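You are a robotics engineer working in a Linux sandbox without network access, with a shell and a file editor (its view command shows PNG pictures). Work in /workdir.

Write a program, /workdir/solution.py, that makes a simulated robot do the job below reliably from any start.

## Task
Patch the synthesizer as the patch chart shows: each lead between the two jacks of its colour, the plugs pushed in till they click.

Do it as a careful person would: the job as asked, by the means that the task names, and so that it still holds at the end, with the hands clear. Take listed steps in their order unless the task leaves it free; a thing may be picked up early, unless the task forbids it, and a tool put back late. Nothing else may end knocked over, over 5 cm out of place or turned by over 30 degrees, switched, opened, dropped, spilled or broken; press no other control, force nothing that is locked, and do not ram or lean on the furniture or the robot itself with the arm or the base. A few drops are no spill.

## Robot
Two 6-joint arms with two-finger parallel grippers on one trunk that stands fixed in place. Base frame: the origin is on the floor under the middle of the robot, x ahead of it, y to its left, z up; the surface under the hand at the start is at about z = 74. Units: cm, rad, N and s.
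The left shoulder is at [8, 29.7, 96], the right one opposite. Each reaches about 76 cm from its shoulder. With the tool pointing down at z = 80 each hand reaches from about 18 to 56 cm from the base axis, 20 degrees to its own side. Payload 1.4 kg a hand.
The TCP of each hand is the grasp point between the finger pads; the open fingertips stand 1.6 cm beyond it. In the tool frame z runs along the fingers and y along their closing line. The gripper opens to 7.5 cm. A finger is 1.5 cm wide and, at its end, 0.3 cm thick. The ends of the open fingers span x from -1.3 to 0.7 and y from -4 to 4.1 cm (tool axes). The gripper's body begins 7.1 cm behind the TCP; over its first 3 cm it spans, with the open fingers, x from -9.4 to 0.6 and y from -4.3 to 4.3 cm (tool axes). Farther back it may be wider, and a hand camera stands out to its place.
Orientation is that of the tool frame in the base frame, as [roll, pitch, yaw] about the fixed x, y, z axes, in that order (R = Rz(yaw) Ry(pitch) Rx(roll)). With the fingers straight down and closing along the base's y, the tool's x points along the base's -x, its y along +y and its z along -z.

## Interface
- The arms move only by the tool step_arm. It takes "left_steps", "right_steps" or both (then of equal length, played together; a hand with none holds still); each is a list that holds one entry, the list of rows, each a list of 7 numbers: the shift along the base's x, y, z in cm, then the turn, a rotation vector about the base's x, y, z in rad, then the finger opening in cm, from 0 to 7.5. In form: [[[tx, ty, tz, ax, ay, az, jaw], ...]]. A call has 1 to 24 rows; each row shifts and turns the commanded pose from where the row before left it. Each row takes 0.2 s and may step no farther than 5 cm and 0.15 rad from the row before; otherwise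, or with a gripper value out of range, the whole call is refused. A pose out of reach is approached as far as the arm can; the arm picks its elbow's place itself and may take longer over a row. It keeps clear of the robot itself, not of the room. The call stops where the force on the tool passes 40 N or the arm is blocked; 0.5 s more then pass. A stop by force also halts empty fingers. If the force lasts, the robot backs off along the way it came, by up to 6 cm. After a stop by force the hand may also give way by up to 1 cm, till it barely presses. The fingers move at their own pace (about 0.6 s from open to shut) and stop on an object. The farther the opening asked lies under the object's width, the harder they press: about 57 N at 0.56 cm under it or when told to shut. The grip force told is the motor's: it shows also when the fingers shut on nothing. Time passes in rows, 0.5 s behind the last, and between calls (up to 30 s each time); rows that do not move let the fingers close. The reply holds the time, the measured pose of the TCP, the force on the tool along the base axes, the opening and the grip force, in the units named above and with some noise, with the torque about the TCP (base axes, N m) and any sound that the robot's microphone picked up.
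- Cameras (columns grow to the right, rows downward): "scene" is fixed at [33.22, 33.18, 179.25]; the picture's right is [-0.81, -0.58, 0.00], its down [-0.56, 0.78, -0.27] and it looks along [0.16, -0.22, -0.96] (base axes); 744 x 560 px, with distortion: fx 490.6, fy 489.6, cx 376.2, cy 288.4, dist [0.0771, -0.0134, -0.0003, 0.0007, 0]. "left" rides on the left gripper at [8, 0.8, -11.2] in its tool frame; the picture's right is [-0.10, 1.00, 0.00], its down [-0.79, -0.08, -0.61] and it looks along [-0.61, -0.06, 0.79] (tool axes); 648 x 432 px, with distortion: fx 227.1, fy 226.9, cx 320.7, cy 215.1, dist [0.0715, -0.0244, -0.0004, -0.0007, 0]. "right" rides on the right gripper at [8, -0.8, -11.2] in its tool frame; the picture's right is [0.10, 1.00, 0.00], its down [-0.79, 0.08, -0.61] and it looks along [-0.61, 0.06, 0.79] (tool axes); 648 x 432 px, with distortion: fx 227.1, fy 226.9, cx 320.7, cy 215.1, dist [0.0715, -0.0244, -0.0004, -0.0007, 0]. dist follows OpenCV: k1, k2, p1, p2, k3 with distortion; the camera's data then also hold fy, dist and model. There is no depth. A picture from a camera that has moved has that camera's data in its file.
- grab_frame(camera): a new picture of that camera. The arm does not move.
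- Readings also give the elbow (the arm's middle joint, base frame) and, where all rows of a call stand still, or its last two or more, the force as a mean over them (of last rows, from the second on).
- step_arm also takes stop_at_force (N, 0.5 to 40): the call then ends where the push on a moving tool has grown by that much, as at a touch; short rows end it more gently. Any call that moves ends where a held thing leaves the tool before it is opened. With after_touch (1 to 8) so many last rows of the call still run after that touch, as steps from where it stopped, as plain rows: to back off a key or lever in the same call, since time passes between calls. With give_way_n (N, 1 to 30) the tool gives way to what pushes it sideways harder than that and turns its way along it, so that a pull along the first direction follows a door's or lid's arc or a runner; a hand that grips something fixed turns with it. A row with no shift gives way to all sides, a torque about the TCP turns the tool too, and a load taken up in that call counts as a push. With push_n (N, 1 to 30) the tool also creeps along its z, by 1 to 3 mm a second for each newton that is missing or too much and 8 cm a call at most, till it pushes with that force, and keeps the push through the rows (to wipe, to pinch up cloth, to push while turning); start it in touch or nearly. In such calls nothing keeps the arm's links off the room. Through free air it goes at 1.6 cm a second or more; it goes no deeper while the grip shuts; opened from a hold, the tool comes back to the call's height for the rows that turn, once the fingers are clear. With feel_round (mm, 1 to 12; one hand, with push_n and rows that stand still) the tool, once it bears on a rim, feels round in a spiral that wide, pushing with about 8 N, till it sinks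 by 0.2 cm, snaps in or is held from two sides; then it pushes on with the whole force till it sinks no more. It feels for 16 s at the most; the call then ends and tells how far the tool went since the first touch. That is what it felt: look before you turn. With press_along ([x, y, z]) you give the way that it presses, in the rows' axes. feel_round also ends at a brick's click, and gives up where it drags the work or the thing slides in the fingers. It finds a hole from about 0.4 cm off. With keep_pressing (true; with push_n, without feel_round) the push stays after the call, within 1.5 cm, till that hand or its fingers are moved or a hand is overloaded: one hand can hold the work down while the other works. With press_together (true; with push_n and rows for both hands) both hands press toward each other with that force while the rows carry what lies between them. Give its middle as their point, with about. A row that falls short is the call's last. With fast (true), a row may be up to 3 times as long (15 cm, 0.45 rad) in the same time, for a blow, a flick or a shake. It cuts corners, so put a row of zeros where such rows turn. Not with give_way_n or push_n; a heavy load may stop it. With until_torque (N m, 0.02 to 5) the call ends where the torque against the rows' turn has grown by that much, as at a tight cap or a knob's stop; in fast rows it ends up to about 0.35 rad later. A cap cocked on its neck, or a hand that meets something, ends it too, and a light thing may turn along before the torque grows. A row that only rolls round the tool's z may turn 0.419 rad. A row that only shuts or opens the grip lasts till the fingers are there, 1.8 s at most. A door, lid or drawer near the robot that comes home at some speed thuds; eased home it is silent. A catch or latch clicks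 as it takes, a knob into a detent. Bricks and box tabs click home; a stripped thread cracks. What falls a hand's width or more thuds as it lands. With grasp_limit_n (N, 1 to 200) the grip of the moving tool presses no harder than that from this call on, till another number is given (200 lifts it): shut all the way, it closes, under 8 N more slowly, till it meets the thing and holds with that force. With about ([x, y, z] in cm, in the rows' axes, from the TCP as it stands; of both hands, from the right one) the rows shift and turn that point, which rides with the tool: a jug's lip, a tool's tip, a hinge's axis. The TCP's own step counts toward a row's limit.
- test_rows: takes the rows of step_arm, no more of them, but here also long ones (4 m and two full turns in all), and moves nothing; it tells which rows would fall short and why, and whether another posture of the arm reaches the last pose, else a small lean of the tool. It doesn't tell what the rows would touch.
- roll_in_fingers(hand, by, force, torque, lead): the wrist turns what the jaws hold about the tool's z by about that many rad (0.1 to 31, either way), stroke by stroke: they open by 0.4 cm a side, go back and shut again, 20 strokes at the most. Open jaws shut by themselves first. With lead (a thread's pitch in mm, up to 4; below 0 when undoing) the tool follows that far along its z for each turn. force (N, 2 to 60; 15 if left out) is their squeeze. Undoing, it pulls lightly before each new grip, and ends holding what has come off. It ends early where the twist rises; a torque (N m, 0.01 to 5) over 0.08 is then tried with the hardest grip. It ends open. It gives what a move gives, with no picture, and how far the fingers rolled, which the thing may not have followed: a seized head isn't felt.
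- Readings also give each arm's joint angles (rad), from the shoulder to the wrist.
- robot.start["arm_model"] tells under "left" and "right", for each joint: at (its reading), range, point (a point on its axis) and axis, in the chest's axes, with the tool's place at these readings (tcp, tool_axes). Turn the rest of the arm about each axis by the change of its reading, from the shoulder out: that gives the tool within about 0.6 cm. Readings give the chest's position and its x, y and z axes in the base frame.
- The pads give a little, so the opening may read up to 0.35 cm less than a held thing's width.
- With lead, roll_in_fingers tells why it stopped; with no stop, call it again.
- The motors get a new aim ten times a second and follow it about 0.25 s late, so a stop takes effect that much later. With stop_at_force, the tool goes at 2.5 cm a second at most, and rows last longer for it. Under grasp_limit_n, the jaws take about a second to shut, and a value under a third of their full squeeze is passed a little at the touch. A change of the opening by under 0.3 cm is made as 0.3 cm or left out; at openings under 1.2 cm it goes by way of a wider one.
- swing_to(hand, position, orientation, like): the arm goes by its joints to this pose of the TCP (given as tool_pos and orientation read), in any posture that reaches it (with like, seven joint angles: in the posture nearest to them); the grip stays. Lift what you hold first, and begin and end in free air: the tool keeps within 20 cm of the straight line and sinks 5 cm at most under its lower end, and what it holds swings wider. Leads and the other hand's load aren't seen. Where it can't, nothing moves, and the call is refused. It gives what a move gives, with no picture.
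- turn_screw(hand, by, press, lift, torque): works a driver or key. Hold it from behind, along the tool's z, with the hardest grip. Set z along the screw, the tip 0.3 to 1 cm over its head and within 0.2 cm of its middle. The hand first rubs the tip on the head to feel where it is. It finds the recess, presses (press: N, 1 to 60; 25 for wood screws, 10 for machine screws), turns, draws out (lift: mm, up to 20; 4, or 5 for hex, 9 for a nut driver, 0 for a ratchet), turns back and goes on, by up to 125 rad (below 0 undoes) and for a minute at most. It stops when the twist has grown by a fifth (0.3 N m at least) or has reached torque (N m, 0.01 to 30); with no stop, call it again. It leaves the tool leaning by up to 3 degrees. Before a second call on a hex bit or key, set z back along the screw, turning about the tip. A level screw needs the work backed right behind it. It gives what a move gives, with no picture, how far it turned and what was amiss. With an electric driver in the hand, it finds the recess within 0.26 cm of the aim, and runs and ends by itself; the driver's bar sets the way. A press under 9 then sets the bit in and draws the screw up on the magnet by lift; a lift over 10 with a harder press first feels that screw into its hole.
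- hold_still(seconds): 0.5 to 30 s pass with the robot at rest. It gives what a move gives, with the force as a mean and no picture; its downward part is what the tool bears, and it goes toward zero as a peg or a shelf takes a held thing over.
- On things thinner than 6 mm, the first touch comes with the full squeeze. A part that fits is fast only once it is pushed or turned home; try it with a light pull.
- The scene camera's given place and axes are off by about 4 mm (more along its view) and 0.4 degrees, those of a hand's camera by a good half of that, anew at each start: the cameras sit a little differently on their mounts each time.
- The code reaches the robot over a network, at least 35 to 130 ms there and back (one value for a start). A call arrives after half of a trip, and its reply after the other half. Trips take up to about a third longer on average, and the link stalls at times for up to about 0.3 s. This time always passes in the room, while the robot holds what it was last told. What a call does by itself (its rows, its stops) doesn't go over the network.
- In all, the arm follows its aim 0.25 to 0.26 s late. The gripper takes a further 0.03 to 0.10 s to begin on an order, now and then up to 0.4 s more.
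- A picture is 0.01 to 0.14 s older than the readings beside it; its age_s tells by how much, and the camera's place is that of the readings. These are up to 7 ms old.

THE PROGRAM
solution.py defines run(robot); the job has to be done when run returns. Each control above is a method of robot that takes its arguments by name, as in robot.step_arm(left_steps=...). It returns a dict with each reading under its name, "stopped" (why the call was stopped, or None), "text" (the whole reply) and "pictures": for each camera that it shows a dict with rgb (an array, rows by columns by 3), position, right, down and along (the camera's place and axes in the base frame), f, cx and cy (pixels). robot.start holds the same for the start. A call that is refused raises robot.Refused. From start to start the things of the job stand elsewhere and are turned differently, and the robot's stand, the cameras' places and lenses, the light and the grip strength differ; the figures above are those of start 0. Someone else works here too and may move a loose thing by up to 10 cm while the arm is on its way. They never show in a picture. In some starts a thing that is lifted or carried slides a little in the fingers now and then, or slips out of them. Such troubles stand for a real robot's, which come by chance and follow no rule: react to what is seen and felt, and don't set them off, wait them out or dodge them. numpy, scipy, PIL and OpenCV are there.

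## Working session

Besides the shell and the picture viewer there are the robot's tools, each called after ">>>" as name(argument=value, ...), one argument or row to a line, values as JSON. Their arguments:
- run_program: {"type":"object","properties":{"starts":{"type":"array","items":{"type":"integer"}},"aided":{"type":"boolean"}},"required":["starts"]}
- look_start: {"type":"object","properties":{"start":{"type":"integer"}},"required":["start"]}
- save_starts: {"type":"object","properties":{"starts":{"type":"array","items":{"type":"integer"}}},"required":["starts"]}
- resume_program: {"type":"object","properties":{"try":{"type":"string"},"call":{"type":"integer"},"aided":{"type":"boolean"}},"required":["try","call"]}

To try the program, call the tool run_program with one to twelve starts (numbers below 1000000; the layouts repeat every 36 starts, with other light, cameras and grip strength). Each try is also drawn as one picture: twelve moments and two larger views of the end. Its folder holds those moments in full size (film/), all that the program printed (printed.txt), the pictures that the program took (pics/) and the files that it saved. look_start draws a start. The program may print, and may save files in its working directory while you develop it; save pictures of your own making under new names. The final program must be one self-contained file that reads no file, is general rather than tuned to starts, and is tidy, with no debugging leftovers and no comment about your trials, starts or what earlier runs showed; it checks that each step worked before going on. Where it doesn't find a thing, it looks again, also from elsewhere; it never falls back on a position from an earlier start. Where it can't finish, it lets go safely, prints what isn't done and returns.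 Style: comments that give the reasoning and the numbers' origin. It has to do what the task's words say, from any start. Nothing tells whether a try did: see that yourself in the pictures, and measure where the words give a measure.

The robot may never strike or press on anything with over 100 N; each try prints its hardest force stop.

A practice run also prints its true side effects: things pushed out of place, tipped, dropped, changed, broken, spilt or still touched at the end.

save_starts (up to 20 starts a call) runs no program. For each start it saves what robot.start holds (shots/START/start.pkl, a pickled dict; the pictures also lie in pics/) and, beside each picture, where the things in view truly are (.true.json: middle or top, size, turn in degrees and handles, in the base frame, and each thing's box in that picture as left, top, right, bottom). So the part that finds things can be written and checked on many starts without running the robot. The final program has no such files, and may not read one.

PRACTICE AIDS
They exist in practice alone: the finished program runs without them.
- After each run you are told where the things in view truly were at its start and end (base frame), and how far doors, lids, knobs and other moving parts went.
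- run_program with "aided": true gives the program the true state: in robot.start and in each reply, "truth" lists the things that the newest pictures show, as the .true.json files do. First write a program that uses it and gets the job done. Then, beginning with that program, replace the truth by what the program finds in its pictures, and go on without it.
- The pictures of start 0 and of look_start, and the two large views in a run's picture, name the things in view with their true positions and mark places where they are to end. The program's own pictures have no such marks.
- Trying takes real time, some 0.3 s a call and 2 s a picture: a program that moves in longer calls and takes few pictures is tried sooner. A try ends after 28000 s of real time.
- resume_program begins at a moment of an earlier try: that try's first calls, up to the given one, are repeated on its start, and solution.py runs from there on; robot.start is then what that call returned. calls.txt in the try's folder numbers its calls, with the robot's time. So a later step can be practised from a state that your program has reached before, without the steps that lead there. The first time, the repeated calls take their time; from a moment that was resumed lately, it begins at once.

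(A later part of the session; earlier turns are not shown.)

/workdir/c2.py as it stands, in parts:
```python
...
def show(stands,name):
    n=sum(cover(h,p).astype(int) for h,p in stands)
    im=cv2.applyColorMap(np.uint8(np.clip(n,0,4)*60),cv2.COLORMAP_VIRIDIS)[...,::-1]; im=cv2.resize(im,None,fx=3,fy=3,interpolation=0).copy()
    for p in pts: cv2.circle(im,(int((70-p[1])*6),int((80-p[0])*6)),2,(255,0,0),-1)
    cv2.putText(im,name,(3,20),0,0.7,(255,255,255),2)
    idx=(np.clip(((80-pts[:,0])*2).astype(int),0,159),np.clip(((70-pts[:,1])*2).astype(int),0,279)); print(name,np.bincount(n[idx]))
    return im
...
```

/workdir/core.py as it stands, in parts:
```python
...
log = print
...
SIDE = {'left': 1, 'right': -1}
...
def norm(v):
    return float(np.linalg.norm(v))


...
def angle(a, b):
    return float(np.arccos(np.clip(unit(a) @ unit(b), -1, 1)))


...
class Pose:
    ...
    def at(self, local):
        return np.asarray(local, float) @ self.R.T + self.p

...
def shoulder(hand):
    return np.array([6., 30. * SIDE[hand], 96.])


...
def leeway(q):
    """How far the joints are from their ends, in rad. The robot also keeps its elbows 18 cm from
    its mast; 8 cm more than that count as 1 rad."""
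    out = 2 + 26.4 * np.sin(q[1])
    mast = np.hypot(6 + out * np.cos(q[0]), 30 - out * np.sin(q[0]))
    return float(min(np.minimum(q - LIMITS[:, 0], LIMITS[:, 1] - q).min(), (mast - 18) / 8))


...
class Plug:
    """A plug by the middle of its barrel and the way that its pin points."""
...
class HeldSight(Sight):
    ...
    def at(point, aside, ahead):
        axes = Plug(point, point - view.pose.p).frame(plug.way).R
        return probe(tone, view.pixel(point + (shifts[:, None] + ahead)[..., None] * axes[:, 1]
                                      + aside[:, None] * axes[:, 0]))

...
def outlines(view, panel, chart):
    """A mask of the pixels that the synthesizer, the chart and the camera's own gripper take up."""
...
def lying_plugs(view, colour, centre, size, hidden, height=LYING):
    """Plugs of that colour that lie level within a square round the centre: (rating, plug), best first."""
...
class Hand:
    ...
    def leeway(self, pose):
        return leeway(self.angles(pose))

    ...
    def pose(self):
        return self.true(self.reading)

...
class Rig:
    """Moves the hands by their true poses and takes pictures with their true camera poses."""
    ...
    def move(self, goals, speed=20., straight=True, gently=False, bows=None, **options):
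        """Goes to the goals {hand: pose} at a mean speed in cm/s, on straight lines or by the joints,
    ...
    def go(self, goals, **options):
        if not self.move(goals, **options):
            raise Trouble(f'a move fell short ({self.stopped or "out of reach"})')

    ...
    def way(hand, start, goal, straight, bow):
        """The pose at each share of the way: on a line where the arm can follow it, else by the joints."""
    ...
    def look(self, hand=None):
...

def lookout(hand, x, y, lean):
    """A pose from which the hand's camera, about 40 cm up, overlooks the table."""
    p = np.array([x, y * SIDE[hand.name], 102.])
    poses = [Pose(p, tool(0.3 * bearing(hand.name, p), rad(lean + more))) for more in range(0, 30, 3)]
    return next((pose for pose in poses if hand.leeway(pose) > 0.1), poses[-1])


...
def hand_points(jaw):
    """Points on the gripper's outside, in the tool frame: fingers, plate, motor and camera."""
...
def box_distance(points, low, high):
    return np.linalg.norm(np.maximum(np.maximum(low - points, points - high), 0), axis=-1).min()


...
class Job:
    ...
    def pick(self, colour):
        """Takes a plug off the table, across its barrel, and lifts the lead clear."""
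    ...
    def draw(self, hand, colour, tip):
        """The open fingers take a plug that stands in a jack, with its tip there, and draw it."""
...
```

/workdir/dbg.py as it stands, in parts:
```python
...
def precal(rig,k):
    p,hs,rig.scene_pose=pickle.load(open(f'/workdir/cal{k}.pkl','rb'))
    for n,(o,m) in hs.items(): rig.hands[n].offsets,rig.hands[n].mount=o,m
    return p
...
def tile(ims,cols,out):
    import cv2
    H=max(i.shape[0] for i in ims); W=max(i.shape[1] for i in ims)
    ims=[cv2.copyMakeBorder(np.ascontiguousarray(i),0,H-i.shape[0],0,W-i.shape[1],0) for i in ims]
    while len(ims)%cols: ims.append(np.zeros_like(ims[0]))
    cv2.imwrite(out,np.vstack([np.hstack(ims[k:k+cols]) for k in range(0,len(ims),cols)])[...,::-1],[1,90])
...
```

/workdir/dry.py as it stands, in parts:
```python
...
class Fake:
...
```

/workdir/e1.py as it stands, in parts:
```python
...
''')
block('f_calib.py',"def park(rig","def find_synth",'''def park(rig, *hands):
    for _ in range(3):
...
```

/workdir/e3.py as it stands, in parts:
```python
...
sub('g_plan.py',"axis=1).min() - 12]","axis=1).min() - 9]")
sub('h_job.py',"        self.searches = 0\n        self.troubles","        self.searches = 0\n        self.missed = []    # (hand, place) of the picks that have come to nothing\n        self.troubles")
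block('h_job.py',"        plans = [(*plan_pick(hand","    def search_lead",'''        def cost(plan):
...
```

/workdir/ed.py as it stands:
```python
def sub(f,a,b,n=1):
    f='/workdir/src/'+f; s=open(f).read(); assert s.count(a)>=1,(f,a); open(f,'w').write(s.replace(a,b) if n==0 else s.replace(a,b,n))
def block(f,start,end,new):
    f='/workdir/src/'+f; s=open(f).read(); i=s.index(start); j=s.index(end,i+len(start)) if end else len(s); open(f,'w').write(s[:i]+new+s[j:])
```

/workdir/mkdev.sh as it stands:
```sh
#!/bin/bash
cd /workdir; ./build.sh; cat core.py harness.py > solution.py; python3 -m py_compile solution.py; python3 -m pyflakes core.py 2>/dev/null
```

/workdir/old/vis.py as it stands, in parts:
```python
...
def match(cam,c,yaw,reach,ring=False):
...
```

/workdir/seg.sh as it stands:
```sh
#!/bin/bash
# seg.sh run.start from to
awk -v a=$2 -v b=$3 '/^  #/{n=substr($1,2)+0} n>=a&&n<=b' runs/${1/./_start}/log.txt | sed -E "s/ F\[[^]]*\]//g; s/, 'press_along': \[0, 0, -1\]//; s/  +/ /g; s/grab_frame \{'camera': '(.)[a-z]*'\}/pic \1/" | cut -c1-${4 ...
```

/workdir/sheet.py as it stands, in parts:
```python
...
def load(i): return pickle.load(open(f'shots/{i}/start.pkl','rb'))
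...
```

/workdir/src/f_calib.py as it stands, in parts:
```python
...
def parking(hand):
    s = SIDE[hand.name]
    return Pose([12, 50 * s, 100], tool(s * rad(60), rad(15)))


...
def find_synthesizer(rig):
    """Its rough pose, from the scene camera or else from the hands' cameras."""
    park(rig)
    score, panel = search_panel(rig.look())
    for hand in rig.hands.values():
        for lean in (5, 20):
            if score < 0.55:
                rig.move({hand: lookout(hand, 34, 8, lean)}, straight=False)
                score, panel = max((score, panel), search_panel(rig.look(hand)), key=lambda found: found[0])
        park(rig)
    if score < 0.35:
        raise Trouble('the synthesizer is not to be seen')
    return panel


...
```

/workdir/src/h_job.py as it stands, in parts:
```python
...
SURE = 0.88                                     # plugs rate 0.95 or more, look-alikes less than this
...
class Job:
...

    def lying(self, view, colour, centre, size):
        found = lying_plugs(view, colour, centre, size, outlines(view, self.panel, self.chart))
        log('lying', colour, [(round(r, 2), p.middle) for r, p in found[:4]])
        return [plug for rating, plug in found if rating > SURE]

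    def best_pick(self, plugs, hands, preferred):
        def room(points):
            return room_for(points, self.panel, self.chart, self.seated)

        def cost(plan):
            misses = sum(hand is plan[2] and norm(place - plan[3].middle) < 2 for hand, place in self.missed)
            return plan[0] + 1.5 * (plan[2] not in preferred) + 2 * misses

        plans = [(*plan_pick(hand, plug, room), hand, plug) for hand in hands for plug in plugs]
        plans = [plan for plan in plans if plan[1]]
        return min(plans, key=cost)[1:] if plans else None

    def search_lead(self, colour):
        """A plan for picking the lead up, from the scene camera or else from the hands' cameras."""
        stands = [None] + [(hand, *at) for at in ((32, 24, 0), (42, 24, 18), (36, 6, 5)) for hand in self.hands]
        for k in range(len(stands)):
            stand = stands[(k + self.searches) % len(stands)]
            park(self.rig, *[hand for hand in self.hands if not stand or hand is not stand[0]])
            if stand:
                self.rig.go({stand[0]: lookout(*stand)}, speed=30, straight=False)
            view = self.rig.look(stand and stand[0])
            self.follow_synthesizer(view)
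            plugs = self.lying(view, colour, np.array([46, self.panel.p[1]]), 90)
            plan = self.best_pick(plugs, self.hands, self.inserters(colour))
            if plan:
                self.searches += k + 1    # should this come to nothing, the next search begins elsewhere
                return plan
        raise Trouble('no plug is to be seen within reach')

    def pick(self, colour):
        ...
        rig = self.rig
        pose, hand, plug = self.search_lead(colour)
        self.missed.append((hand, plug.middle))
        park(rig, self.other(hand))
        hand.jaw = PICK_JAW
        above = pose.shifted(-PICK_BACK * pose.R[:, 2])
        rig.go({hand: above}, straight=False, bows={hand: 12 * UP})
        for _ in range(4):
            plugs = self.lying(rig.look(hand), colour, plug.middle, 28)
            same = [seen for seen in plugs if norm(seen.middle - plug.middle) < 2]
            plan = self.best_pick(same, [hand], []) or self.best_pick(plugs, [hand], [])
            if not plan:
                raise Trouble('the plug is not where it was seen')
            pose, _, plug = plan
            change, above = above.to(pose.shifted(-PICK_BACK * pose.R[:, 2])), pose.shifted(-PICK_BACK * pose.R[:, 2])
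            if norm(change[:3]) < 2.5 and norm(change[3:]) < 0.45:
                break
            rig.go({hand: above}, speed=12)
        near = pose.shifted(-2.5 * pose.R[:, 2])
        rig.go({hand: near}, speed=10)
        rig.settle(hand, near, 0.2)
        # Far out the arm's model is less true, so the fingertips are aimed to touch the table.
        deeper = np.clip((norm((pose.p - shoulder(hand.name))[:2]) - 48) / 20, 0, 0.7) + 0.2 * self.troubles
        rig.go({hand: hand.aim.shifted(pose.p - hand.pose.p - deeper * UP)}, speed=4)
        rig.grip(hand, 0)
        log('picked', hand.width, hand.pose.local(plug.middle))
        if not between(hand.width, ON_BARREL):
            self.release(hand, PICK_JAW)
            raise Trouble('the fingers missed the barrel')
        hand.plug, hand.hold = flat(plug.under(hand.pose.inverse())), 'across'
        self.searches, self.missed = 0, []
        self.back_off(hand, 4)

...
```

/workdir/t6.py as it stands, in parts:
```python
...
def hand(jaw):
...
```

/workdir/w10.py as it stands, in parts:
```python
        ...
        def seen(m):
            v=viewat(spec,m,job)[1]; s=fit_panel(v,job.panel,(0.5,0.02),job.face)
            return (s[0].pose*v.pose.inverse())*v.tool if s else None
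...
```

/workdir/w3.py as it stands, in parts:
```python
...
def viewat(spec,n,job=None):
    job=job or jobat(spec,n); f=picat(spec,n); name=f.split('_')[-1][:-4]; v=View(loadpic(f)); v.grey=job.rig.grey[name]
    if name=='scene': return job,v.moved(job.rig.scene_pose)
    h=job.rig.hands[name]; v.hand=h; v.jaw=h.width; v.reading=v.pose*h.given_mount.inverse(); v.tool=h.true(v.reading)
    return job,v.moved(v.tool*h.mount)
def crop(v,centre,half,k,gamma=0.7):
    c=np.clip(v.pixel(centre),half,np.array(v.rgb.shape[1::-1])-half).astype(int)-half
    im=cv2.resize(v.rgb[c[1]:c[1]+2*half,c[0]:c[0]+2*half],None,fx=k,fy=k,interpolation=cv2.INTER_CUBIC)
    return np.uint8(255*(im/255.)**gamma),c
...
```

```bash
cd /workdir && cat src/c_plug.py; python3 - <<'E'
from w3 import *
ims=[]
for spec,n,c,col in (('033.58',298,[30,17.5,74.7],'blue'),('033.58',306,[30,17.5,74.7],'blue'),('033.58',315,[30,17.5,74.7],'blue'),('033.56',711,[41.5,-34,74.7],'pink')):
    job,v=viewat(spec,n); im,off=crop(v,np.array(c),100,3.5)
    for (r,p),k in zip(lying_plugs(v,col,np.array(c),28,outlines(v,job.panel,job.chart)),[(0,255,255),(255,255,0),(255,0,0),(0,255,0)]): draw(im,v,p,3.5,k,off); print(n,r,p.middle,p.way)
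    ims.append(im)
tile(ims,2,'v/a.jpg')
E
```

```text
# ---------------------------------------------------------------- plugs in pictures
# Measured on close pictures: a pin 3 cm long and 0.6 thick, a barrel 3 cm long and 1.4 thick,
# then a tapered sleeve of 1.2 cm.

PIN_LENGTH, TO_MIDDLE, BARREL_RADIUS = 3.0, 4.5, 0.7

# Each lead's chroma (red against green, yellow against blue, in log units) beside the table's.
HUES = {'red': (0.67, 0.46), 'orange': (0.40, 0.74), 'yellow': (0.12, 0.87), 'green': (-0.39, 0.17),
        'blue': (-0.23, -0.60), 'purple': (0.27, -0.37), 'pink': (0.33, 0.02), 'white': (0.03, 0.04)}
TO_TONES = np.array([[1, 1, 1], [1, -1, 0], [1, 1, -2]]) / np.array([[3], [2 ** .5], [6 ** .5]])


class Plug:
    """A plug by the middle of its barrel and the way that its pin points."""

    def __init__(self, middle, way):
        self.middle, self.way = np.asarray(middle, float), unit(way)

    @property
    def tip(self):
        return self.middle + TO_MIDDLE * self.way

    @property
    def cable_end(self):
        return self.middle - 2.7 * self.way

    def under(self, pose):
        return Plug(pose.at(self.middle), pose.R @ self.way)

    def frame(self, side):
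        """Origin at the tip, z along the pin, y as near as may be to `side`."""
        x = unit(np.cross(side, self.way))
        return Pose(self.tip, np.array([x, np.cross(self.way, x), self.way]).T)


def tones(rgb):
    """Log brightness and chroma."""
    return cv2.transform(np.log(rgb.astype(np.float32) + 10), TO_TONES)


def hue_of(chroma):
    return min(HUES, key=lambda name: norm(chroma - HUES[name]))


def likeness(tone, colour, ground, strict):
    """From 0 to 1, how much pixels look like the lead; ground is the tone of what lies behind."""
    chroma, hue = tone[..., 1:], np.array(HUES[colour], np.float32)
    if colour == 'white':
        pale = np.clip(2 - np.linalg.norm(chroma - hue, axis=-1) / (0.13 if strict else 0.2), 0, 1)
        return pale * np.clip((tone[..., 0] - ground) / 0.25, 0, 1)
    along = chroma @ hue / (hue @ hue)
    aside = np.abs(chroma @ np.array([-hue[1], hue[0]]) / (hue @ hue)) / np.maximum(along, 0.1)
    return np.clip(along / 0.3 - 1, 0, 1) * np.clip(2 - aside / (0.25 if strict else 0.45), 0, 1)


def probe_weights():
    """Points of a plug's outline and inside as mixes of the pixels of three places on its axis
    (0.3, 3 and 6 cm from the tip) and of steps of 1 cm aside, ahead and ahead as foreshortened."""
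    def mix(s, aside=0., ahead=0., bulge=0., place=1.):
        t = (s - 0.3) / 2.7 if s < 3 else (s - 3) / 3
        share = [1 - t, t, 0] if s < 3 else [0, 1 - t, t]
        return np.outer([place, aside, ahead, bulge], share).ravel()

    rim = [(0.3, 0, 0.3, 0, 0, 1)] * 2    # from the tip, aside, ahead, bulge, normal aside, normal ahead
    for k in (1, -1):
        rim += [(0.3, 0.21 * k, 0.21, 0, 0.7 * k, 0.7)]
        rim += [(s, 0.3 * k, 0, 0, k, 0) for s in (0.5, 1., 1.5, 2.1)]
        rim += [(3., a * k, 0, (0.49 - a * a) ** .5, 0.2 * k, 1) for a in (0.42, 0.52)]
        rim += [(s, 0.7 * k, 0, 0, k, 0) for s in (3.2, 3.6, 4.1, 4.6, 5.2, 5.8)]
        rim += [(6., a * k, 0, -(0.49 - a * a) ** .5, 0.2 * k, -1) for a in (0.52, 0.58)]
        rim += [(7., 0.32 * k, 0, 0, k, 0)]
    fill = [(s, a, 1) for s in (3.3, 4.1, 4.9, 5.7) for a in (-0.45, 0, 0.45)] + [(6.7, 0, 1), (7.3, 0, 1)]
    fill += [(s, a, -1) for s in (3.3, 4.5, 5.7) for a in (-1.05, 1.05)]
    fill += [(s, 0, -2) for s in (0.6, 1.2, 1.8)] + [(7.2, a, -1) for a in (-0.7, 0.7)]
    return (np.array([r[0] for r in rim]), np.array([mix(*r[:4]) for r in rim]),
            np.array([mix(r[0], r[4], r[5], place=0) for r in rim]),
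            np.array([f[0] for f in fill]), np.array([mix(*f[:2]) for f in fill]), np.array([f[2] for f in fill]))


RIM_AT, RIM, RIM_NORMAL, FILL_AT, FILL, FILL_SIGN = probe_weights()


def probe(image, uv):
    uv = np.clip(uv, -9, 9999).astype(np.float32)
    return cv2.remap(image, uv[..., 0], uv[..., 1], cv2.INTER_LINEAR, borderMode=cv2.BORDER_REPLICATE)


class Sight:
    """Rates poses of a plug on one picture, by the edges along its outline and by its colour."""
    rim = fill = slice(None)    # the probes in use
    full_edge = 0.7             # the contrast from which an edge counts in full

    def __init__(self, view, colour, near, strict=False):
        self.view = view
        self.scale = view.f[0] / max(view.pose.local(near)[2], 3)
        self.tone = tones(cv2.GaussianBlur(view.rgb, (0, 0), 0.6)) - np.float32([0, *view.grey])
        self.sharp = self.tone * np.float32([1, 1.3, 1.3])
        self.soft = cv2.GaussianBlur(self.sharp, (0, 0), max(0.6, 0.12 * self.scale))
        ring = near + 3 * np.array([view.pose.R @ level(a) for a in np.arange(0, 6.2, 0.1)])
        self.around = probe(self.tone, view.pixel(ring[None]))[0]
        self.like = likeness(self.tone, colour, np.percentile(self.around[:, 0], 60), strict).astype(np.float32)

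    def anchors(self, middles, ways):
        axis = middles[:, None] + ways[:, None] * (TO_MIDDLE - np.array([0.3, 3., 6.]))[:, None]
        ray = unit(axis - self.view.pose.p)
        aside = unit(np.cross(ways[:, None], ray))
        at, right, ahead = self.view.pixel(np.stack([axis, axis + 0.5 * aside, axis + 0.5 * np.cross(ray, aside)]))
        slant = np.abs((ray * ways[:, None]).sum(-1, keepdims=True))
        return np.concatenate([at, 2 * (right - at), 2 * (ahead - at), 2 * (ahead - at) * slant], 1)

    def edges(self, anchors, fine):
        reach = max(0.9 / self.scale, 0.07) if fine else max(1.2 / self.scale, 0.2)
        image = self.sharp if fine else self.soft
        inner, outer = (probe(image, (RIM + k * reach * RIM_NORMAL)[self.rim] @ anchors) for k in (-1, 1))
        return np.sqrt(0.7 * np.minimum(np.linalg.norm(inner - outer, axis=-1) / self.full_edge, 1))

    def rate(self, middles, ways, fine=True):
        anchors, sign = self.anchors(middles, ways), FILL_SIGN[self.fill]
        colour = probe(self.like, FILL[self.fill] @ anchors) @ (sign / (sign > 0).sum())
        return self.edges(anchors, fine).mean(1) + 0.5 * colour

    def chroma(self, plug):
        uv = FILL[FILL_SIGN > 0] @ self.anchors(plug.middle[None], plug.way[None])
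        return np.median(probe(self.tone, uv)[0, :, 1:], 0)


class HeldSight(Sight):
    """For a plug between fingers; `shown` is the stretch, in cm from its tip, that they leave free."""

    def __init__(self, view, colour, near, shown):
        super().__init__(view, colour, near)
        self.rim = (RIM_AT >= shown[0]) & (RIM_AT <= shown[1])
        self.fill = (FILL_AT >= shown[0]) & (FILL_AT <= shown[1])
        self.own = self.like
        if colour == 'white':
            # Its shaded side is a grey with faint edges: lighter than the fingers, unlike the wall.
            light = self.around[:, 0] > np.percentile(self.around[:, 0], 70) - 0.4
            apart = self.tone - np.median(self.around[light], 0)
            self.own, self.full_edge = np.clip(apart[..., 0] / 0.2 + 4.5, 0, 1), 0.25
            self.like = self.own * np.clip(np.linalg.norm(apart * np.float32([1, 2, 2]), axis=-1) / 0.15 - 0.3, 0, 1)

    def edges(self, anchors, fine):
        """The barrel's edges count only with its colour inside them, lest they cling to a finger's."""
        own = probe(self.own, (RIM - (0.15 if fine else 0.2) * RIM_NORMAL)[self.rim] @ anchors)
        return super().edges(anchors, fine) * np.where(RIM_AT[self.rim] < PIN_LENGTH, 1, 0.2 + 0.8 * own)


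def end_ratings(view, colour, plug, shifts):
    """How clearly the pin's round end and the barrel's front show, if they are shifted by so
    much along the picture of the plug's axis."""
    tone = tones(cv2.GaussianBlur(view.rgb, (0, 0), 0.5)) - np.float32([0, *view.grey])

    def at(point, aside, ahead):
        axes = Plug(point, point - view.pose.p).frame(plug.way).R
        return probe(tone, view.pixel(point + (shifts[:, None] + ahead)[..., None] * axes[:, 1]
                                      + aside[:, None] * axes[:, 0]))

    def contrast(inner, outer, full):
        return np.minimum(np.linalg.norm((inner - outer) * [1, 1.5, 1.5], axis=-1) / full, 1)

    # The pin: an edge round its end, and edges on both sides that stop there.
    end, arc = plug.tip - 0.3 * plug.way, rad(np.arange(-60, 61, 20))
    cap = contrast(*(at(end, r * np.sin(arc), r * np.cos(arc)) for r in (0.2, 0.41)), 0.5)
    side, steps = np.array([-1, 1, -1, 1]), np.array([0, 0, 0.3, 0.3])
    before, beyond = (contrast(*(at(end, r * side, ahead) for r in (0.2, 0.41)), 0.5) for ahead in (-steps, steps + 0.4))
    pin = (0.5 * np.sqrt(cap) + 0.5 * cap).mean(1) + 0.4 * (before - beyond).mean(1)
    # The barrel: its colour ends at the rim of its front, which shows as an ellipse.
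    front, aside = plug.tip - PIN_LENGTH * plug.way, np.array([-0.55, -0.45, -0.2, 0, 0.2, 0.45, 0.55])
    rim = np.sqrt(BARREL_RADIUS ** 2 - aside ** 2) * abs(unit(front - view.pose.p) @ plug.way)
    inner, outer = at(front, aside, rim - 0.1), at(front, aside, rim + 0.1)
    if colour == 'white':
        ground = np.median(at(front, aside, rim - 0.7)[len(shifts) // 2, :, 0]) - 0.45
        barrel = np.sqrt(contrast(inner, outer, 0.4)) * likeness(inner, colour, ground, False)
    else:
        hue = np.float32(HUES[colour])
        barrel = (np.clip((inner - outer)[..., 1:] @ hue / (0.8 * hue @ hue), 0, 1)
                  * likeness(at(front, aside, rim - 0.25), colour, 0, False))
    return pin, barrel.mean(1)


def end_shift(views, colour, plug):
    """By how much a held plug lies farther along in the pictures of the hand's own camera than
    thought; 0 if a cable hides it. The pin counts less, as it hardly stands out from the panel."""
    shifts = np.arange(-1, 1.001, 0.025)
    pin, barrel = np.mean([end_ratings(view, colour, plug, shifts) for view in views], 0)
    pin = np.interp(shifts + 0.09, shifts, pin)    # blur makes the bright pin look this much longer
    best = (barrel + 0.4 * pin - 0.02 * (shifts / 0.3) ** 2).argmax()
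    log('ends', len(views), shifts[best].round(2), pin[best].round(2), barrel[best].round(2))
    return shifts[best] * (barrel[best] > (0.68 if colour == 'white' else 0.45))


def doubts(shift, lean, shift_axes=np.eye(3), lean_axes=np.eye(3)):
    """Standard deviations of a plug's middle (cm) and of its way (rad) along the columns of the axes."""
    return np.block([[shift_axes * shift, np.zeros((3, 3))], [np.zeros((3, 3)), lean_axes * lean]])


def ray_axes(view, point):
    """Axes of which the third runs from the camera to the point."""
    return Plug(point, point - view.pose.p).frame(view.pose.R[:, 0]).R


def fit_plug(sights, guess, doubt, tries=5000):
    """The plug's pose that suits all sights and the guess best, and its mean rating. Many poses
    are drawn round the guess; the best are then mixed, which follows the long ridge in depth."""
    rng = np.random.default_rng(0)

    def poses(z):
        x = z @ doubt.T
        return guess.middle + x[:, :3], unit(guess.way + x[:, 3:])

    def merit(z, fine):
        return sum(sight.rate(*poses(z), fine) for sight in sights) - 0.006 * (z ** 2).sum(1)

    z = rng.normal(size=(tries, 6)) * 1.2
    jitter = np.array([0.3] * 3 + [0.1] * 3) / np.maximum(np.linalg.norm(doubt, axis=0), [0.3] * 3 + [0.1] * 3)
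    for k in range(16):
        best = z[np.argsort(-merit(z, k > 4))[:40 if k < 6 else 20]]
        a, b, c = best[rng.integers(len(best), size=(3, 400))]
        z = np.vstack([best, a + (b - c) * rng.uniform(0, 0.9, (400, 1))
                       + rng.normal(size=(400, 6)) * jitter * 0.75 ** k])
    middle, way = poses(best[:5].mean(0, keepdims=True))
    return Plug(middle[0], way[0]), float(np.mean([sight.rate(middle, way)[0] for sight in sights]))
298 0.8790018558502197 [28.05 17.09 74.7 ] [ 0.05 -1.    0.  ]
298 0.8292337656021118 [28.01 17.33 74.7 ] [-0. -1.  0.]
298 0.773702085018158 [32.21 17.36 74.7 ] [ 0.03 -1.    0.  ]
298 0.7459312677383423 [32.22 17.31 74.7 ] [ 0.03 -1.    0.  ]
306 0.751863671333662 [32.08 18.23 74.7 ] [-0.21  0.98  0.  ]
306 0.692757248878479 [32.14 17.2  74.7 ] [-0.02 -1.    0.  ]
306 0.6840822100639343 [28.06 17.23 74.7 ] [ 0.02 -1.    0.  ]
306 0.5996768985475813 [27.89 19.34 74.7 ] [-0.14  0.99  0.  ]
315 0.9368065936224801 [32.61 17.82 74.7 ] [ 0.03 -1.    0.  ]
315 0.8881046772003174 [28.47 17.78 74.7 ] [ 0.01 -1.    0.  ]
315 0.2341446493353163 [28.2  29.22 74.7 ] [-0.38 -0.92  0.  ]
711 0.9646869919129779 [ 40.58 -33.82  74.7 ] [0.23 0.97 0.  ]
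711 0.9549964666366577 [ 42.66 -34.3   74.7 ] [0.04 1.   0.  ]
711 0.7962505221366882 [ 42.66 -34.33  74.7 ] [0.04 1.   0.  ]
711 0.5737587660551071 [ 38.9  -39.62  74.7 ] [0.19 0.98 0.  ]
```

View /workdir/v/a.jpg

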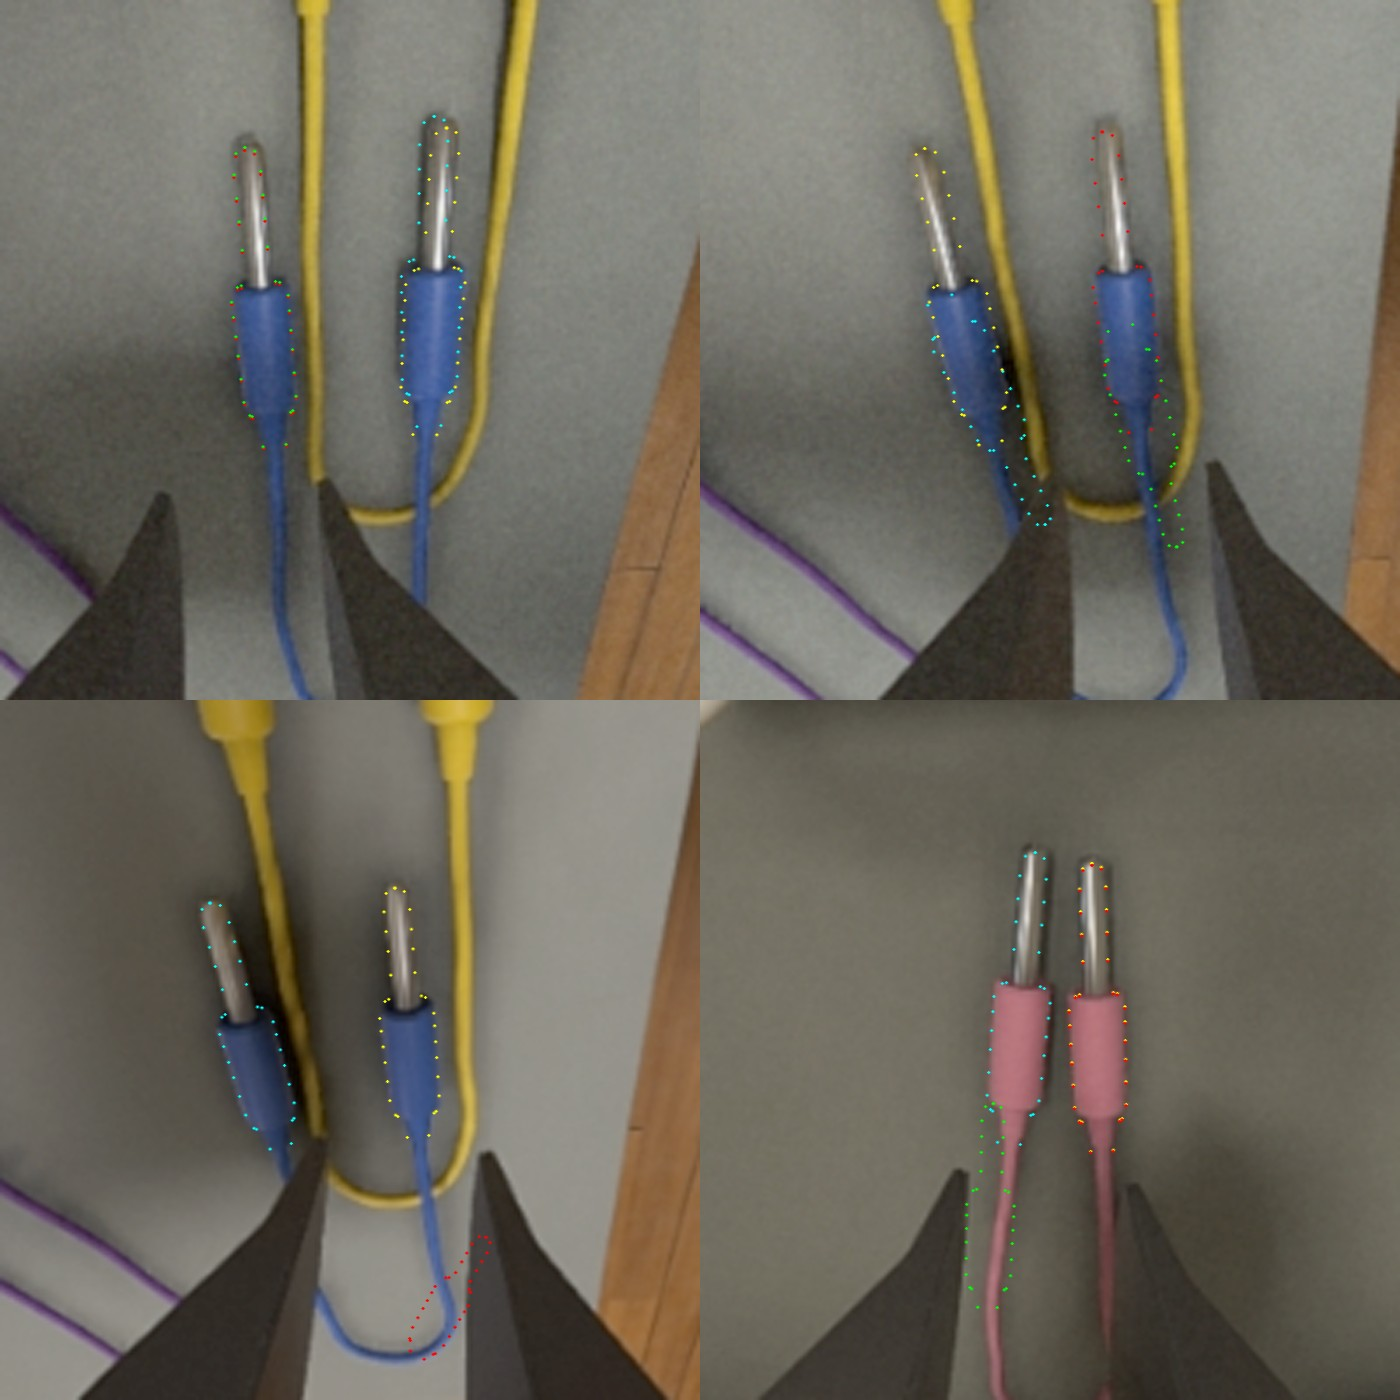

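```bash
cd /workdir && cat > c4.py <<'E'
import re,glob,numpy as np,collections
false=collections.defaultdict(list); near=[]; 
for f in sorted(glob.glob('runs/03[0-3]_start*/log.txt')):
    L=[];n=0;cam=''
    for l in open(f):
        m=re.match(r'  #(\d+) (grab_frame .*?: .(\w+))?',l)
        if m:
            n=int(m[1]); cam=m[3] or cam; last=l
        if l.startswith('lying'):
            c=l.split()[1]
            for r,a in re.findall(r'float64\(([\d.]+)\), array\(\[([^\]]*)\]',l): L.append((c,float(r),np.array([float(x) for x in a.split(',')]),n,cam))
    for c,r,p,n,cam in L:
        if not any(c==c2 and r2>0.9 and np.linalg.norm(p-p2)<5 for c2,r2,p2,_,_ in L):
            if r>0.66: false[c].append((r,f[5:-8].replace('_start','.'),n,cam,p[:2].round().tolist()))
for c in false:
    print(c,len(false[c]))
    for x in sorted(false[c],reverse=True)[:7]: print('   ',x)
E
python3 c4.py; ./seg.sh 033.56 745 775 220 | grep -E "lying|picked|pic"
```

```text
orange 1
    (0.72, '030.37', 123, 'left', [57.0, 14.0])
white 33
    (0.89, '033.60', 397, 'scene', [5.0, 39.0])
    (0.81, '031.51', 440, 'scene', [1.0, 8.0])
    (0.79, '030.44', 423, 'scene', [4.0, 40.0])
    (0.76, '033.53', 392, 'scene', [20.0, 31.0])
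    (0.75, '033.58', 406, 'scene', [6.0, 41.0])
    (0.74, '031.50', 513, 'scene', [43.0, -58.0])
    (0.74, '030.38', 527, 'scene', [7.0, 39.0])
red 1
    (0.73, '030.40', 301, 'right', [50.0, -38.0])
blue 8
    (0.68, '033.61', 323, 'scene', [50.0, -53.0])
    (0.68, '033.61', 323, 'scene', [50.0, -53.0])
    (0.68, '030.45', 312, 'scene', [45.0, -36.0])
    (0.68, '030.43', 337, 'scene', [49.0, -39.0])
    (0.68, '030.43', 337, 'scene', [49.0, -39.0])
    (0.67, '033.85', 317, 'scene', [37.0, -57.0])
    (0.67, '031.48', 479, 'scene', [55.0, -51.0])
yellow 2
    (0.71, '030.45', 507, 'scene', [33.0, 36.0])
    (0.67, '030.45', 509, 'left', [34.0, 37.0])
 #745 pic r 
lying pink [(np.float64(1.17), array([ 38.28, -33.66, 74.7 ])), (np.float64(1.14), array([ 38.31, -33.46, 74.7 ])), (np.float64(1.11), array([ 43.78, -34.41, 74.7 ])), (np.float64(1.08), array([ 43.8 , -34.35, 74.7 ]))]
picked 1.25 [0.1 0.07 0.81]
 #755 pic l 
 #757 pic l 
 #759 pic l 
 #760 pic l 
 #761 pic l 
 #763 pic l 
 #771 pic r 
 #773 pic r 
```

```bash
cd /workdir && cat ed.py && python3 - <<'E'
from ed import *
sub('f_calib','''def lookout(hand, x, y, lean):
    """A pose from which the hand's camera, about 40 cm up, overlooks the table."""
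    p = np.array([x, y * SIDE[hand.name], 102.])
''','''# x, y to the hand's own side, z and lean. Between them their pictures cover all that the hands reach.
LOOKOUTS = [(30, 24, 99, -3), (42, 24, 102, 18), (36, 6, 102, 5), (24, 32, 96, -10)]


def lookout(hand, x, y, z, lean):
    """A pose from which the hand's camera, about 35 cm up, overlooks the table."""
    p = np.array([x, y * SIDE[hand.name], z], float)
''') if False else None
E
grep -n "def sub" -A8 ed.py
```

```text
def sub(f,a,b,n=1):
    f='/workdir/src/'+f; s=open(f).read(); assert s.count(a)>=1,(f,a); open(f,'w').write(s.replace(a,b) if n==0 else s.replace(a,b,n))
def block(f,start,end,new):
    f='/workdir/src/'+f; s=open(f).read(); i=s.index(start); j=s.index(end,i+len(start)) if end else len(s); open(f,'w').write(s[:i]+new+s[j:])
1:def sub(f,a,b,n=1):
2-    f='/workdir/src/'+f; s=open(f).read(); assert s.count(a)>=1,(f,a); open(f,'w').write(s.replace(a,b) if n==0 else s.replace(a,b,n))
3-def block(f,start,end,new):
4-    f='/workdir/src/'+f; s=open(f).read(); i=s.index(start); j=s.index(end,i+len(start)) if end else len(s); open(f,'w').write(s[:i]+new+s[j:])
```

```bash
cd /workdir && python3 - <<'E'
from ed import *
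sub('f_calib.py','''def lookout(hand, x, y, lean):
    """A pose from which the hand's camera, about 40 cm up, overlooks the table."""
    p = np.array([x, y * SIDE[hand.name], 102.])
''','''# x, y to the hand's own side, z and lean. Between them their pictures cover all that the hands reach.
LOOKOUTS = [(30, 24, 99, -3), (42, 24, 102, 18), (36, 6, 102, 5), (24, 32, 96, -10)]


def lookout(hand, x, y, z, lean):
    """A pose from which the hand's camera, about 35 cm up, overlooks the table."""
    p = np.array([x, y * SIDE[hand.name], z], float)
''')
sub('f_calib.py','lookout(hand, 34, 8, lean)','lookout(hand, 34, 8, 102, lean)')
block('h_job.py','    def lying(self','    def best_pick','''    def lying(self, view, colour, centre, size, known=None):
        """The lead's plugs on the table, best first. Cables close by lower a plug's rating, so less
        will do after searches in vain, and for one that lies just as a known one does."""
        def enough(plug):
            if known and norm(plug.middle - known.middle) < 2 and angle(plug.way, known.way) < 0.4:
                return 0.66
            return SURE - 0.04 * min(self.troubles, 3)

        found = lying_plugs(view, colour, centre, size, outlines(view, self.panel, self.chart))
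        log('lying', colour, [(round(r, 2), p.middle) for r, p in found[:4]])
        return [plug for rating, plug in found if rating > enough(plug)]

''')
sub('h_job.py','''        stands = [None] + [(hand, *at) for at in ((32, 24, 0), (42, 24, 18), (36, 6, 5)) for hand in self.hands]
''','''        aside = 4 * (self.troubles % 3)    # each new round looks from other places
        stands = [None] + [(hand, x, y + aside, *rest) for x, y, *rest in LOOKOUTS for hand in self.hands]
''')
sub('h_job.py','rig.go({stand[0]: lookout(*stand)}, speed=30, straight=False)','rig.move({stand[0]: lookout(*stand)}, speed=30, straight=False)')
sub('h_job.py','''            plugs = self.lying(rig.look(hand), colour, plug.middle, 28)
            same = [seen for seen in plugs if norm(seen.middle - plug.middle) < 2]
            plan = self.best_pick(same, [hand], [])''','''            plugs = self.lying(rig.look(hand), colour, plug.middle, 28, plug)
            same = [seen for seen in plugs if norm(seen.middle - plug.middle) < 2]
            plan = self.best_pick(same[:1], [hand], [])''')
sub('h_job.py','''        deeper = np.clip((norm((pose.p - shoulder(hand.name))[:2]) - 48) / 20, 0, 0.7) + 0.2 * self.troubles
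''','''        deeper = np.clip((norm((pose.p - shoulder(hand.name))[:2]) - 48) / 20, 0, 0.7)
        deeper += 0.2 * min(len(self.missed) - 1, 2)
''')
E
./mkdev.sh; cat > c5.py <<'E'
from c2 import *
for a in (0,4,8):
    st=[(h,lookout(h,x,y+a,*r)) for x,y,*r in LOOKOUTS for h in job.hands]
    print([round(h.leeway(p),2) for h,p in st])
    im=show(st,str(a))
    if a==0: ims=[im]
    if a==8: ims.append(im)
# paths from parking: least height and least distance of the hand from the trunk
for h,p in [(h,lookout(h,x,y+a,*r)) for a in (0,8) for x,y,*r in LOOKOUTS for h in job.hands[:1]]:
    w=Rig.way(h,parking(h),p,False,np.zeros(3)); b=np.array([w(t).at(hand_points(3)) for t in np.linspace(0,1,20)])
    print(p.p,b[...,2].min().round(1),min(box_distance(x,[-6,-36,85],[11,36,100]) for x in b).round(1), min(h.leeway(w(t)) for t in np.linspace(0,1,20)))
tile(ims,2,'v/a.jpg')
E
python3 c5.py
```

```text
1566 [ 18.42 -45.16  74.7 ] [71.25 33.41 74.8 ]
[0.13, 0.14, 0.34, 0.3, 0.1, 0.14, 0.17, 0.14]
0 [  3  86 444 580 326  84  27  12   4]
[0.14, 0.1, 0.34, 0.31, 0.16, 0.12, 0.17, 0.14]
4 [  7 118 467 654 209  61  28  22]
[0.14, 0.1, 0.34, 0.31, 0.13, 0.15, 0.18, 0.14]
8 [  0 177 632 351 260 119  23   4]
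[30. 24. 99.] 97.4 7.9 0.13386404618372927
[ 42.  24. 102.] 98.3 7.9 0.3344743696069168
[ 36.   6. 102.] 98.3 7.9 0.10326244908513438
[24. 32. 96.] 94.3 7.8 0.17229163149649285
[30. 32. 99.] 97.4 7.9 0.13593901468890834
[ 42.  32. 102.] 98.3 7.9 0.3344743696069168
[ 36.  14. 102.] 98.3 7.9 0.12601370355170838
[24. 40. 96.] 94.3 7.9 0.17549243727158004
```

View /workdir/v/a.jpg

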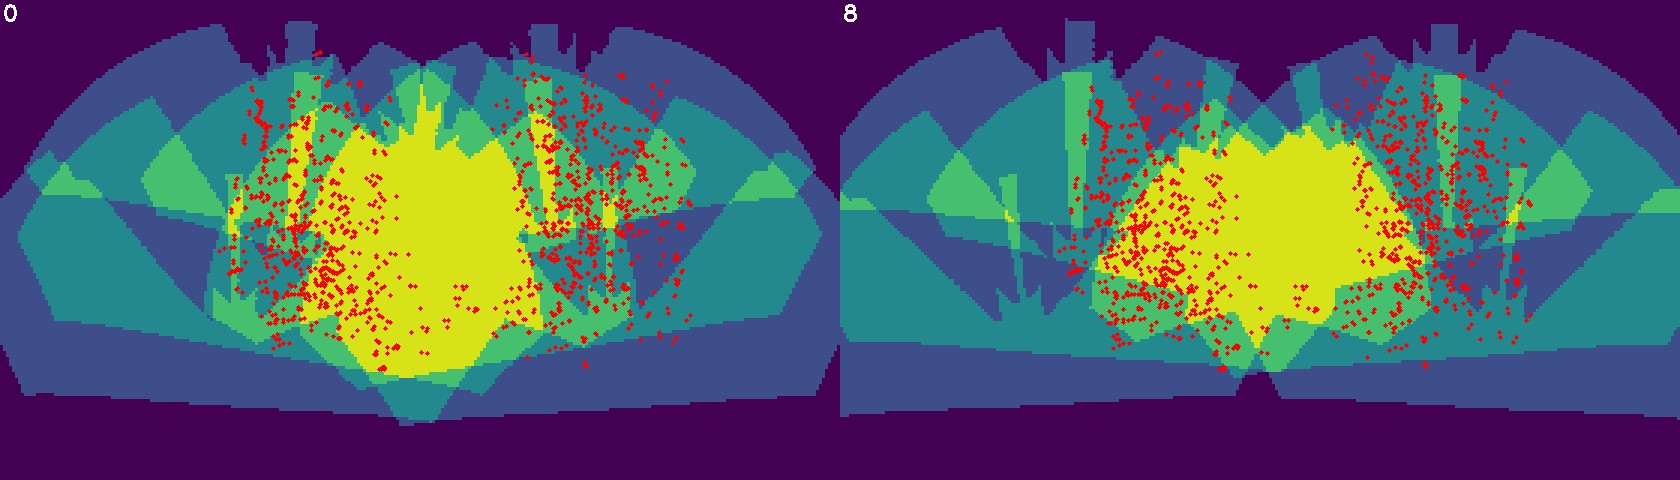

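```bash
cd /workdir && cat z15.py dry.py; cp -r src old/src_034; time python3 z15.py 2>&1 | tail -15
```

```text
from dry import *
import core
core.log=lambda *a:None
patch=dict(red=[(0,0),(1,2)],yellow=[(0,1),(3,0)],green=[(0,2),(2,2)],blue=[(1,1),(4,1)],pink=[(1,0),(2,0)],purple=[(2,1),(4,0)],orange=[(3,1),(5,2)],white=[(5,0),(4,2)])
for k in range(12):
  r=Fake(k); rig=Rig(r); job=Job(rig); job.panel=precal(rig,k); job.face=pickle.load(open(f'data/{k}_face.pkl','rb')); job.patch=patch
  r.grab_frame=lambda camera:{'pictures':r.start['pictures']}; r.hold_still=lambda seconds:r.state
  print(k,job.panel.p,[''.join(h.name[0]+str(round(np.degrees(job.lean_for(h,c)))) for h in job.inserters(c)) for c in patch])
  low=[];lee=[]
  send=rig.send
  def spy(paths,**o):
      for h,path in paths.items():
          low.extend(p.at(hand_points(3))[:,2].min() for p in path); lee.extend(h.leeway(p) for p in path)
      return send(paths,**o)
  for c in patch:
    for h in job.inserters(c):
      park(rig); g=barrel_grip(job.lean_for(h,c)); rig.move({h:upright(h,g,job.spot(patch[c][0])+13*UP)},straight=False)
      rig.send=spy; park(rig); rig.send=send
  print('  park low',round(min(low),1),'leeway',round(min(lee),2))
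h=job.hands[0]; h.hold,h.plug,h.jaw='barrel',barrel_grip(rad(25)),1.3
def pv(hand):
    v=rig.look(hand); v.tool=hand.pose; return v.moved(hand.pose*hand.mount)
job.panel_view=pv; job.check_holds=lambda:None
rig.move({h:upright(h,h.plug,job.spot((1,1))+9*UP)},straight=False)
print(job.peck(h,'blue',(1,1)), job.push_home(h,job.spot((1,1))), job.push_anew(h,job.spot((1,1)))); job.draw(h,'blue',job.spot((1,1))-2*UP); print(h.pose.at(h.plug.tip)-job.spot((1,1)))
# kinematic check of parking etc. without the simulator
from dbg import *
from core import *
from scipy.spatial.transform import Rotation as Ro
class Fake:
    def __init__(s,k):
        s.start=pickle.load(open(f'shots/{k}/start.pkl','rb')); s.state={k:v for k,v in s.start.items() if k!='pictures'}; s.state['stopped']=None; s.t=0; s.trail=[]
    def step_arm(s,**kw):
        for n in ('left','right'):
            if n+'_steps' in kw:
                p=Pose(s.state[n+'_tool_pos'],Ro.from_euler('xyz',s.state[n+'_orientation']).as_matrix())
                for r in kw[n+'_steps'][0]:
                    p=p.nudged(np.array(r[:6])); s.trail.append((n,p))
                    if leeway(joints(n,p))<-0.005: print('LIMIT',n,p.p,joints(n,p))
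                s.state[n+'_tool_pos']=p.p; s.state[n+'_orientation']=Ro.from_matrix(p.R).as_euler('xyz'); rows=len(kw[n+'_steps'][0])
        s.t+=0.2*rows+0.6
        return s.state
if __name__=='__main__':
    r=Fake(0); rig=Rig(r); precal(rig,0); park(rig); print(r.t,[p.p.round() for n,p in r.trail if n=='right'][::2]); r.trail=[]
    R=rig.hands['right']; rig.go({R:Pose([42,-23,84],tool(2,0))},straight=False,bows={R:12*UP}); print(r.t,[p.p.round() for n,p in r.trail if n=='right'][::2])
  park low 95.7 leeway 0.23
6 [44.39 -2.45 79.17] ['l25r30', 'l25r25', 'l25r25', 'l25r25', 'l25r25', 'l30r25', 'l25r25', 'r25']
  park low 95.8 leeway 0.22
7 [38.2  -2.28 79.14] ['l25r25', 'l25r25', 'l25r25', 'l25r25', 'l25r25', 'l25r25', 'l25r25', 'l28r25']
  park low 95.8 leeway 0.23
8 [47.6  -5.36 78.92] ['l25r28', 'l33r25', 'l25r25', 'r25', 'l26r25', 'r25', 'r25', 'r25']
  park low 95.6 leeway 0.23
9 [39.45  5.45 79.08] ['l25', 'l25r30', 'l25r26', 'l25r25', 'l25r28', 'l25r25', 'l25r25', 'l25r25']
  park low 95.7 leeway 0.22
10 [ 44.07 -10.3   79.02] ['l25r25', 'r25', 'l25r25', 'r25', 'l28r25', 'r25', 'r25', 'r25']
  park low 95.7 leeway 0.27
11 [44.04  4.85 79.09] ['l25', 'l25', 'l25r29', 'l25r27', 'l25r33', 'l25r25', 'l25r25', 'l26r25']
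  park low 95.7 leeway 0.23
False False False
[-0. -0.  4.]
real	0m5.384s
user	0m5.404s
sys	0m0.122s
```

```bash
cd /workdir && cat > c6.py <<'E'
from dry import *
from w3 import jobat,viewat
import core
job,v=viewat('033.58',306)
for known in (None,Plug([27.99,17.53,74.7],[0,-1,0])):
    print([ (p.middle,p.way) for p in job.lying(v,'blue',np.array([28,17.5]),28,known)])
r=Fake(0); rig=Rig(r); job=Job(rig); job.panel=precal(rig,0); job.face=pickle.load(open(f'data/0_face.pkl','rb')); job.chart=pickle.load(open('data/0_chartpose.pkl','rb'))
job.patch=dict(red=[(0,0),(1,2)],white=[(5,0),(4,2)])
r.grab_frame=lambda camera:{'pictures':r.start['pictures']}; r.hold_still=lambda seconds:r.state
core.log=lambda *a:None
job.troubles=1; job.follow_synthesizer=lambda v:True
try: job.pick('red')
except Trouble as t: print(t,r.t)
job.lying=lambda *a:[]
try: job.pick('red')
except Trouble as t: print(t,r.t)
job.lying=lambda *a:[Plug([40,20,74.7],[0,1,0])]
try: job.pick('red')
except Trouble as t: print(t,r.t)
E
python3 c6.py
```

```text
lying blue [(np.float64(0.75), array([32.08, 18.23, 74.7 ])), (np.float64(0.69), array([32.14, 17.2 , 74.7 ])), (np.float64(0.68), array([28.06, 17.23, 74.7 ])), (np.float64(0.6), array([27.89, 19.34, 74.7 ]))]
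[]
lying blue [(np.float64(0.75), array([32.08, 18.23, 74.7 ])), (np.float64(0.69), array([32.14, 17.2 , 74.7 ])), (np.float64(0.68), array([28.06, 17.23, 74.7 ])), (np.float64(0.6), array([27.89, 19.34, 74.7 ]))]
[(array([28.06, 17.23, 74.7 ]), array([ 0.02, -1.  ,  0.  ]))]
the plug is not where it was seen 9.8
no plug is to be seen within reach 74.19999999999999
the fingers missed the barrel 86.0
```

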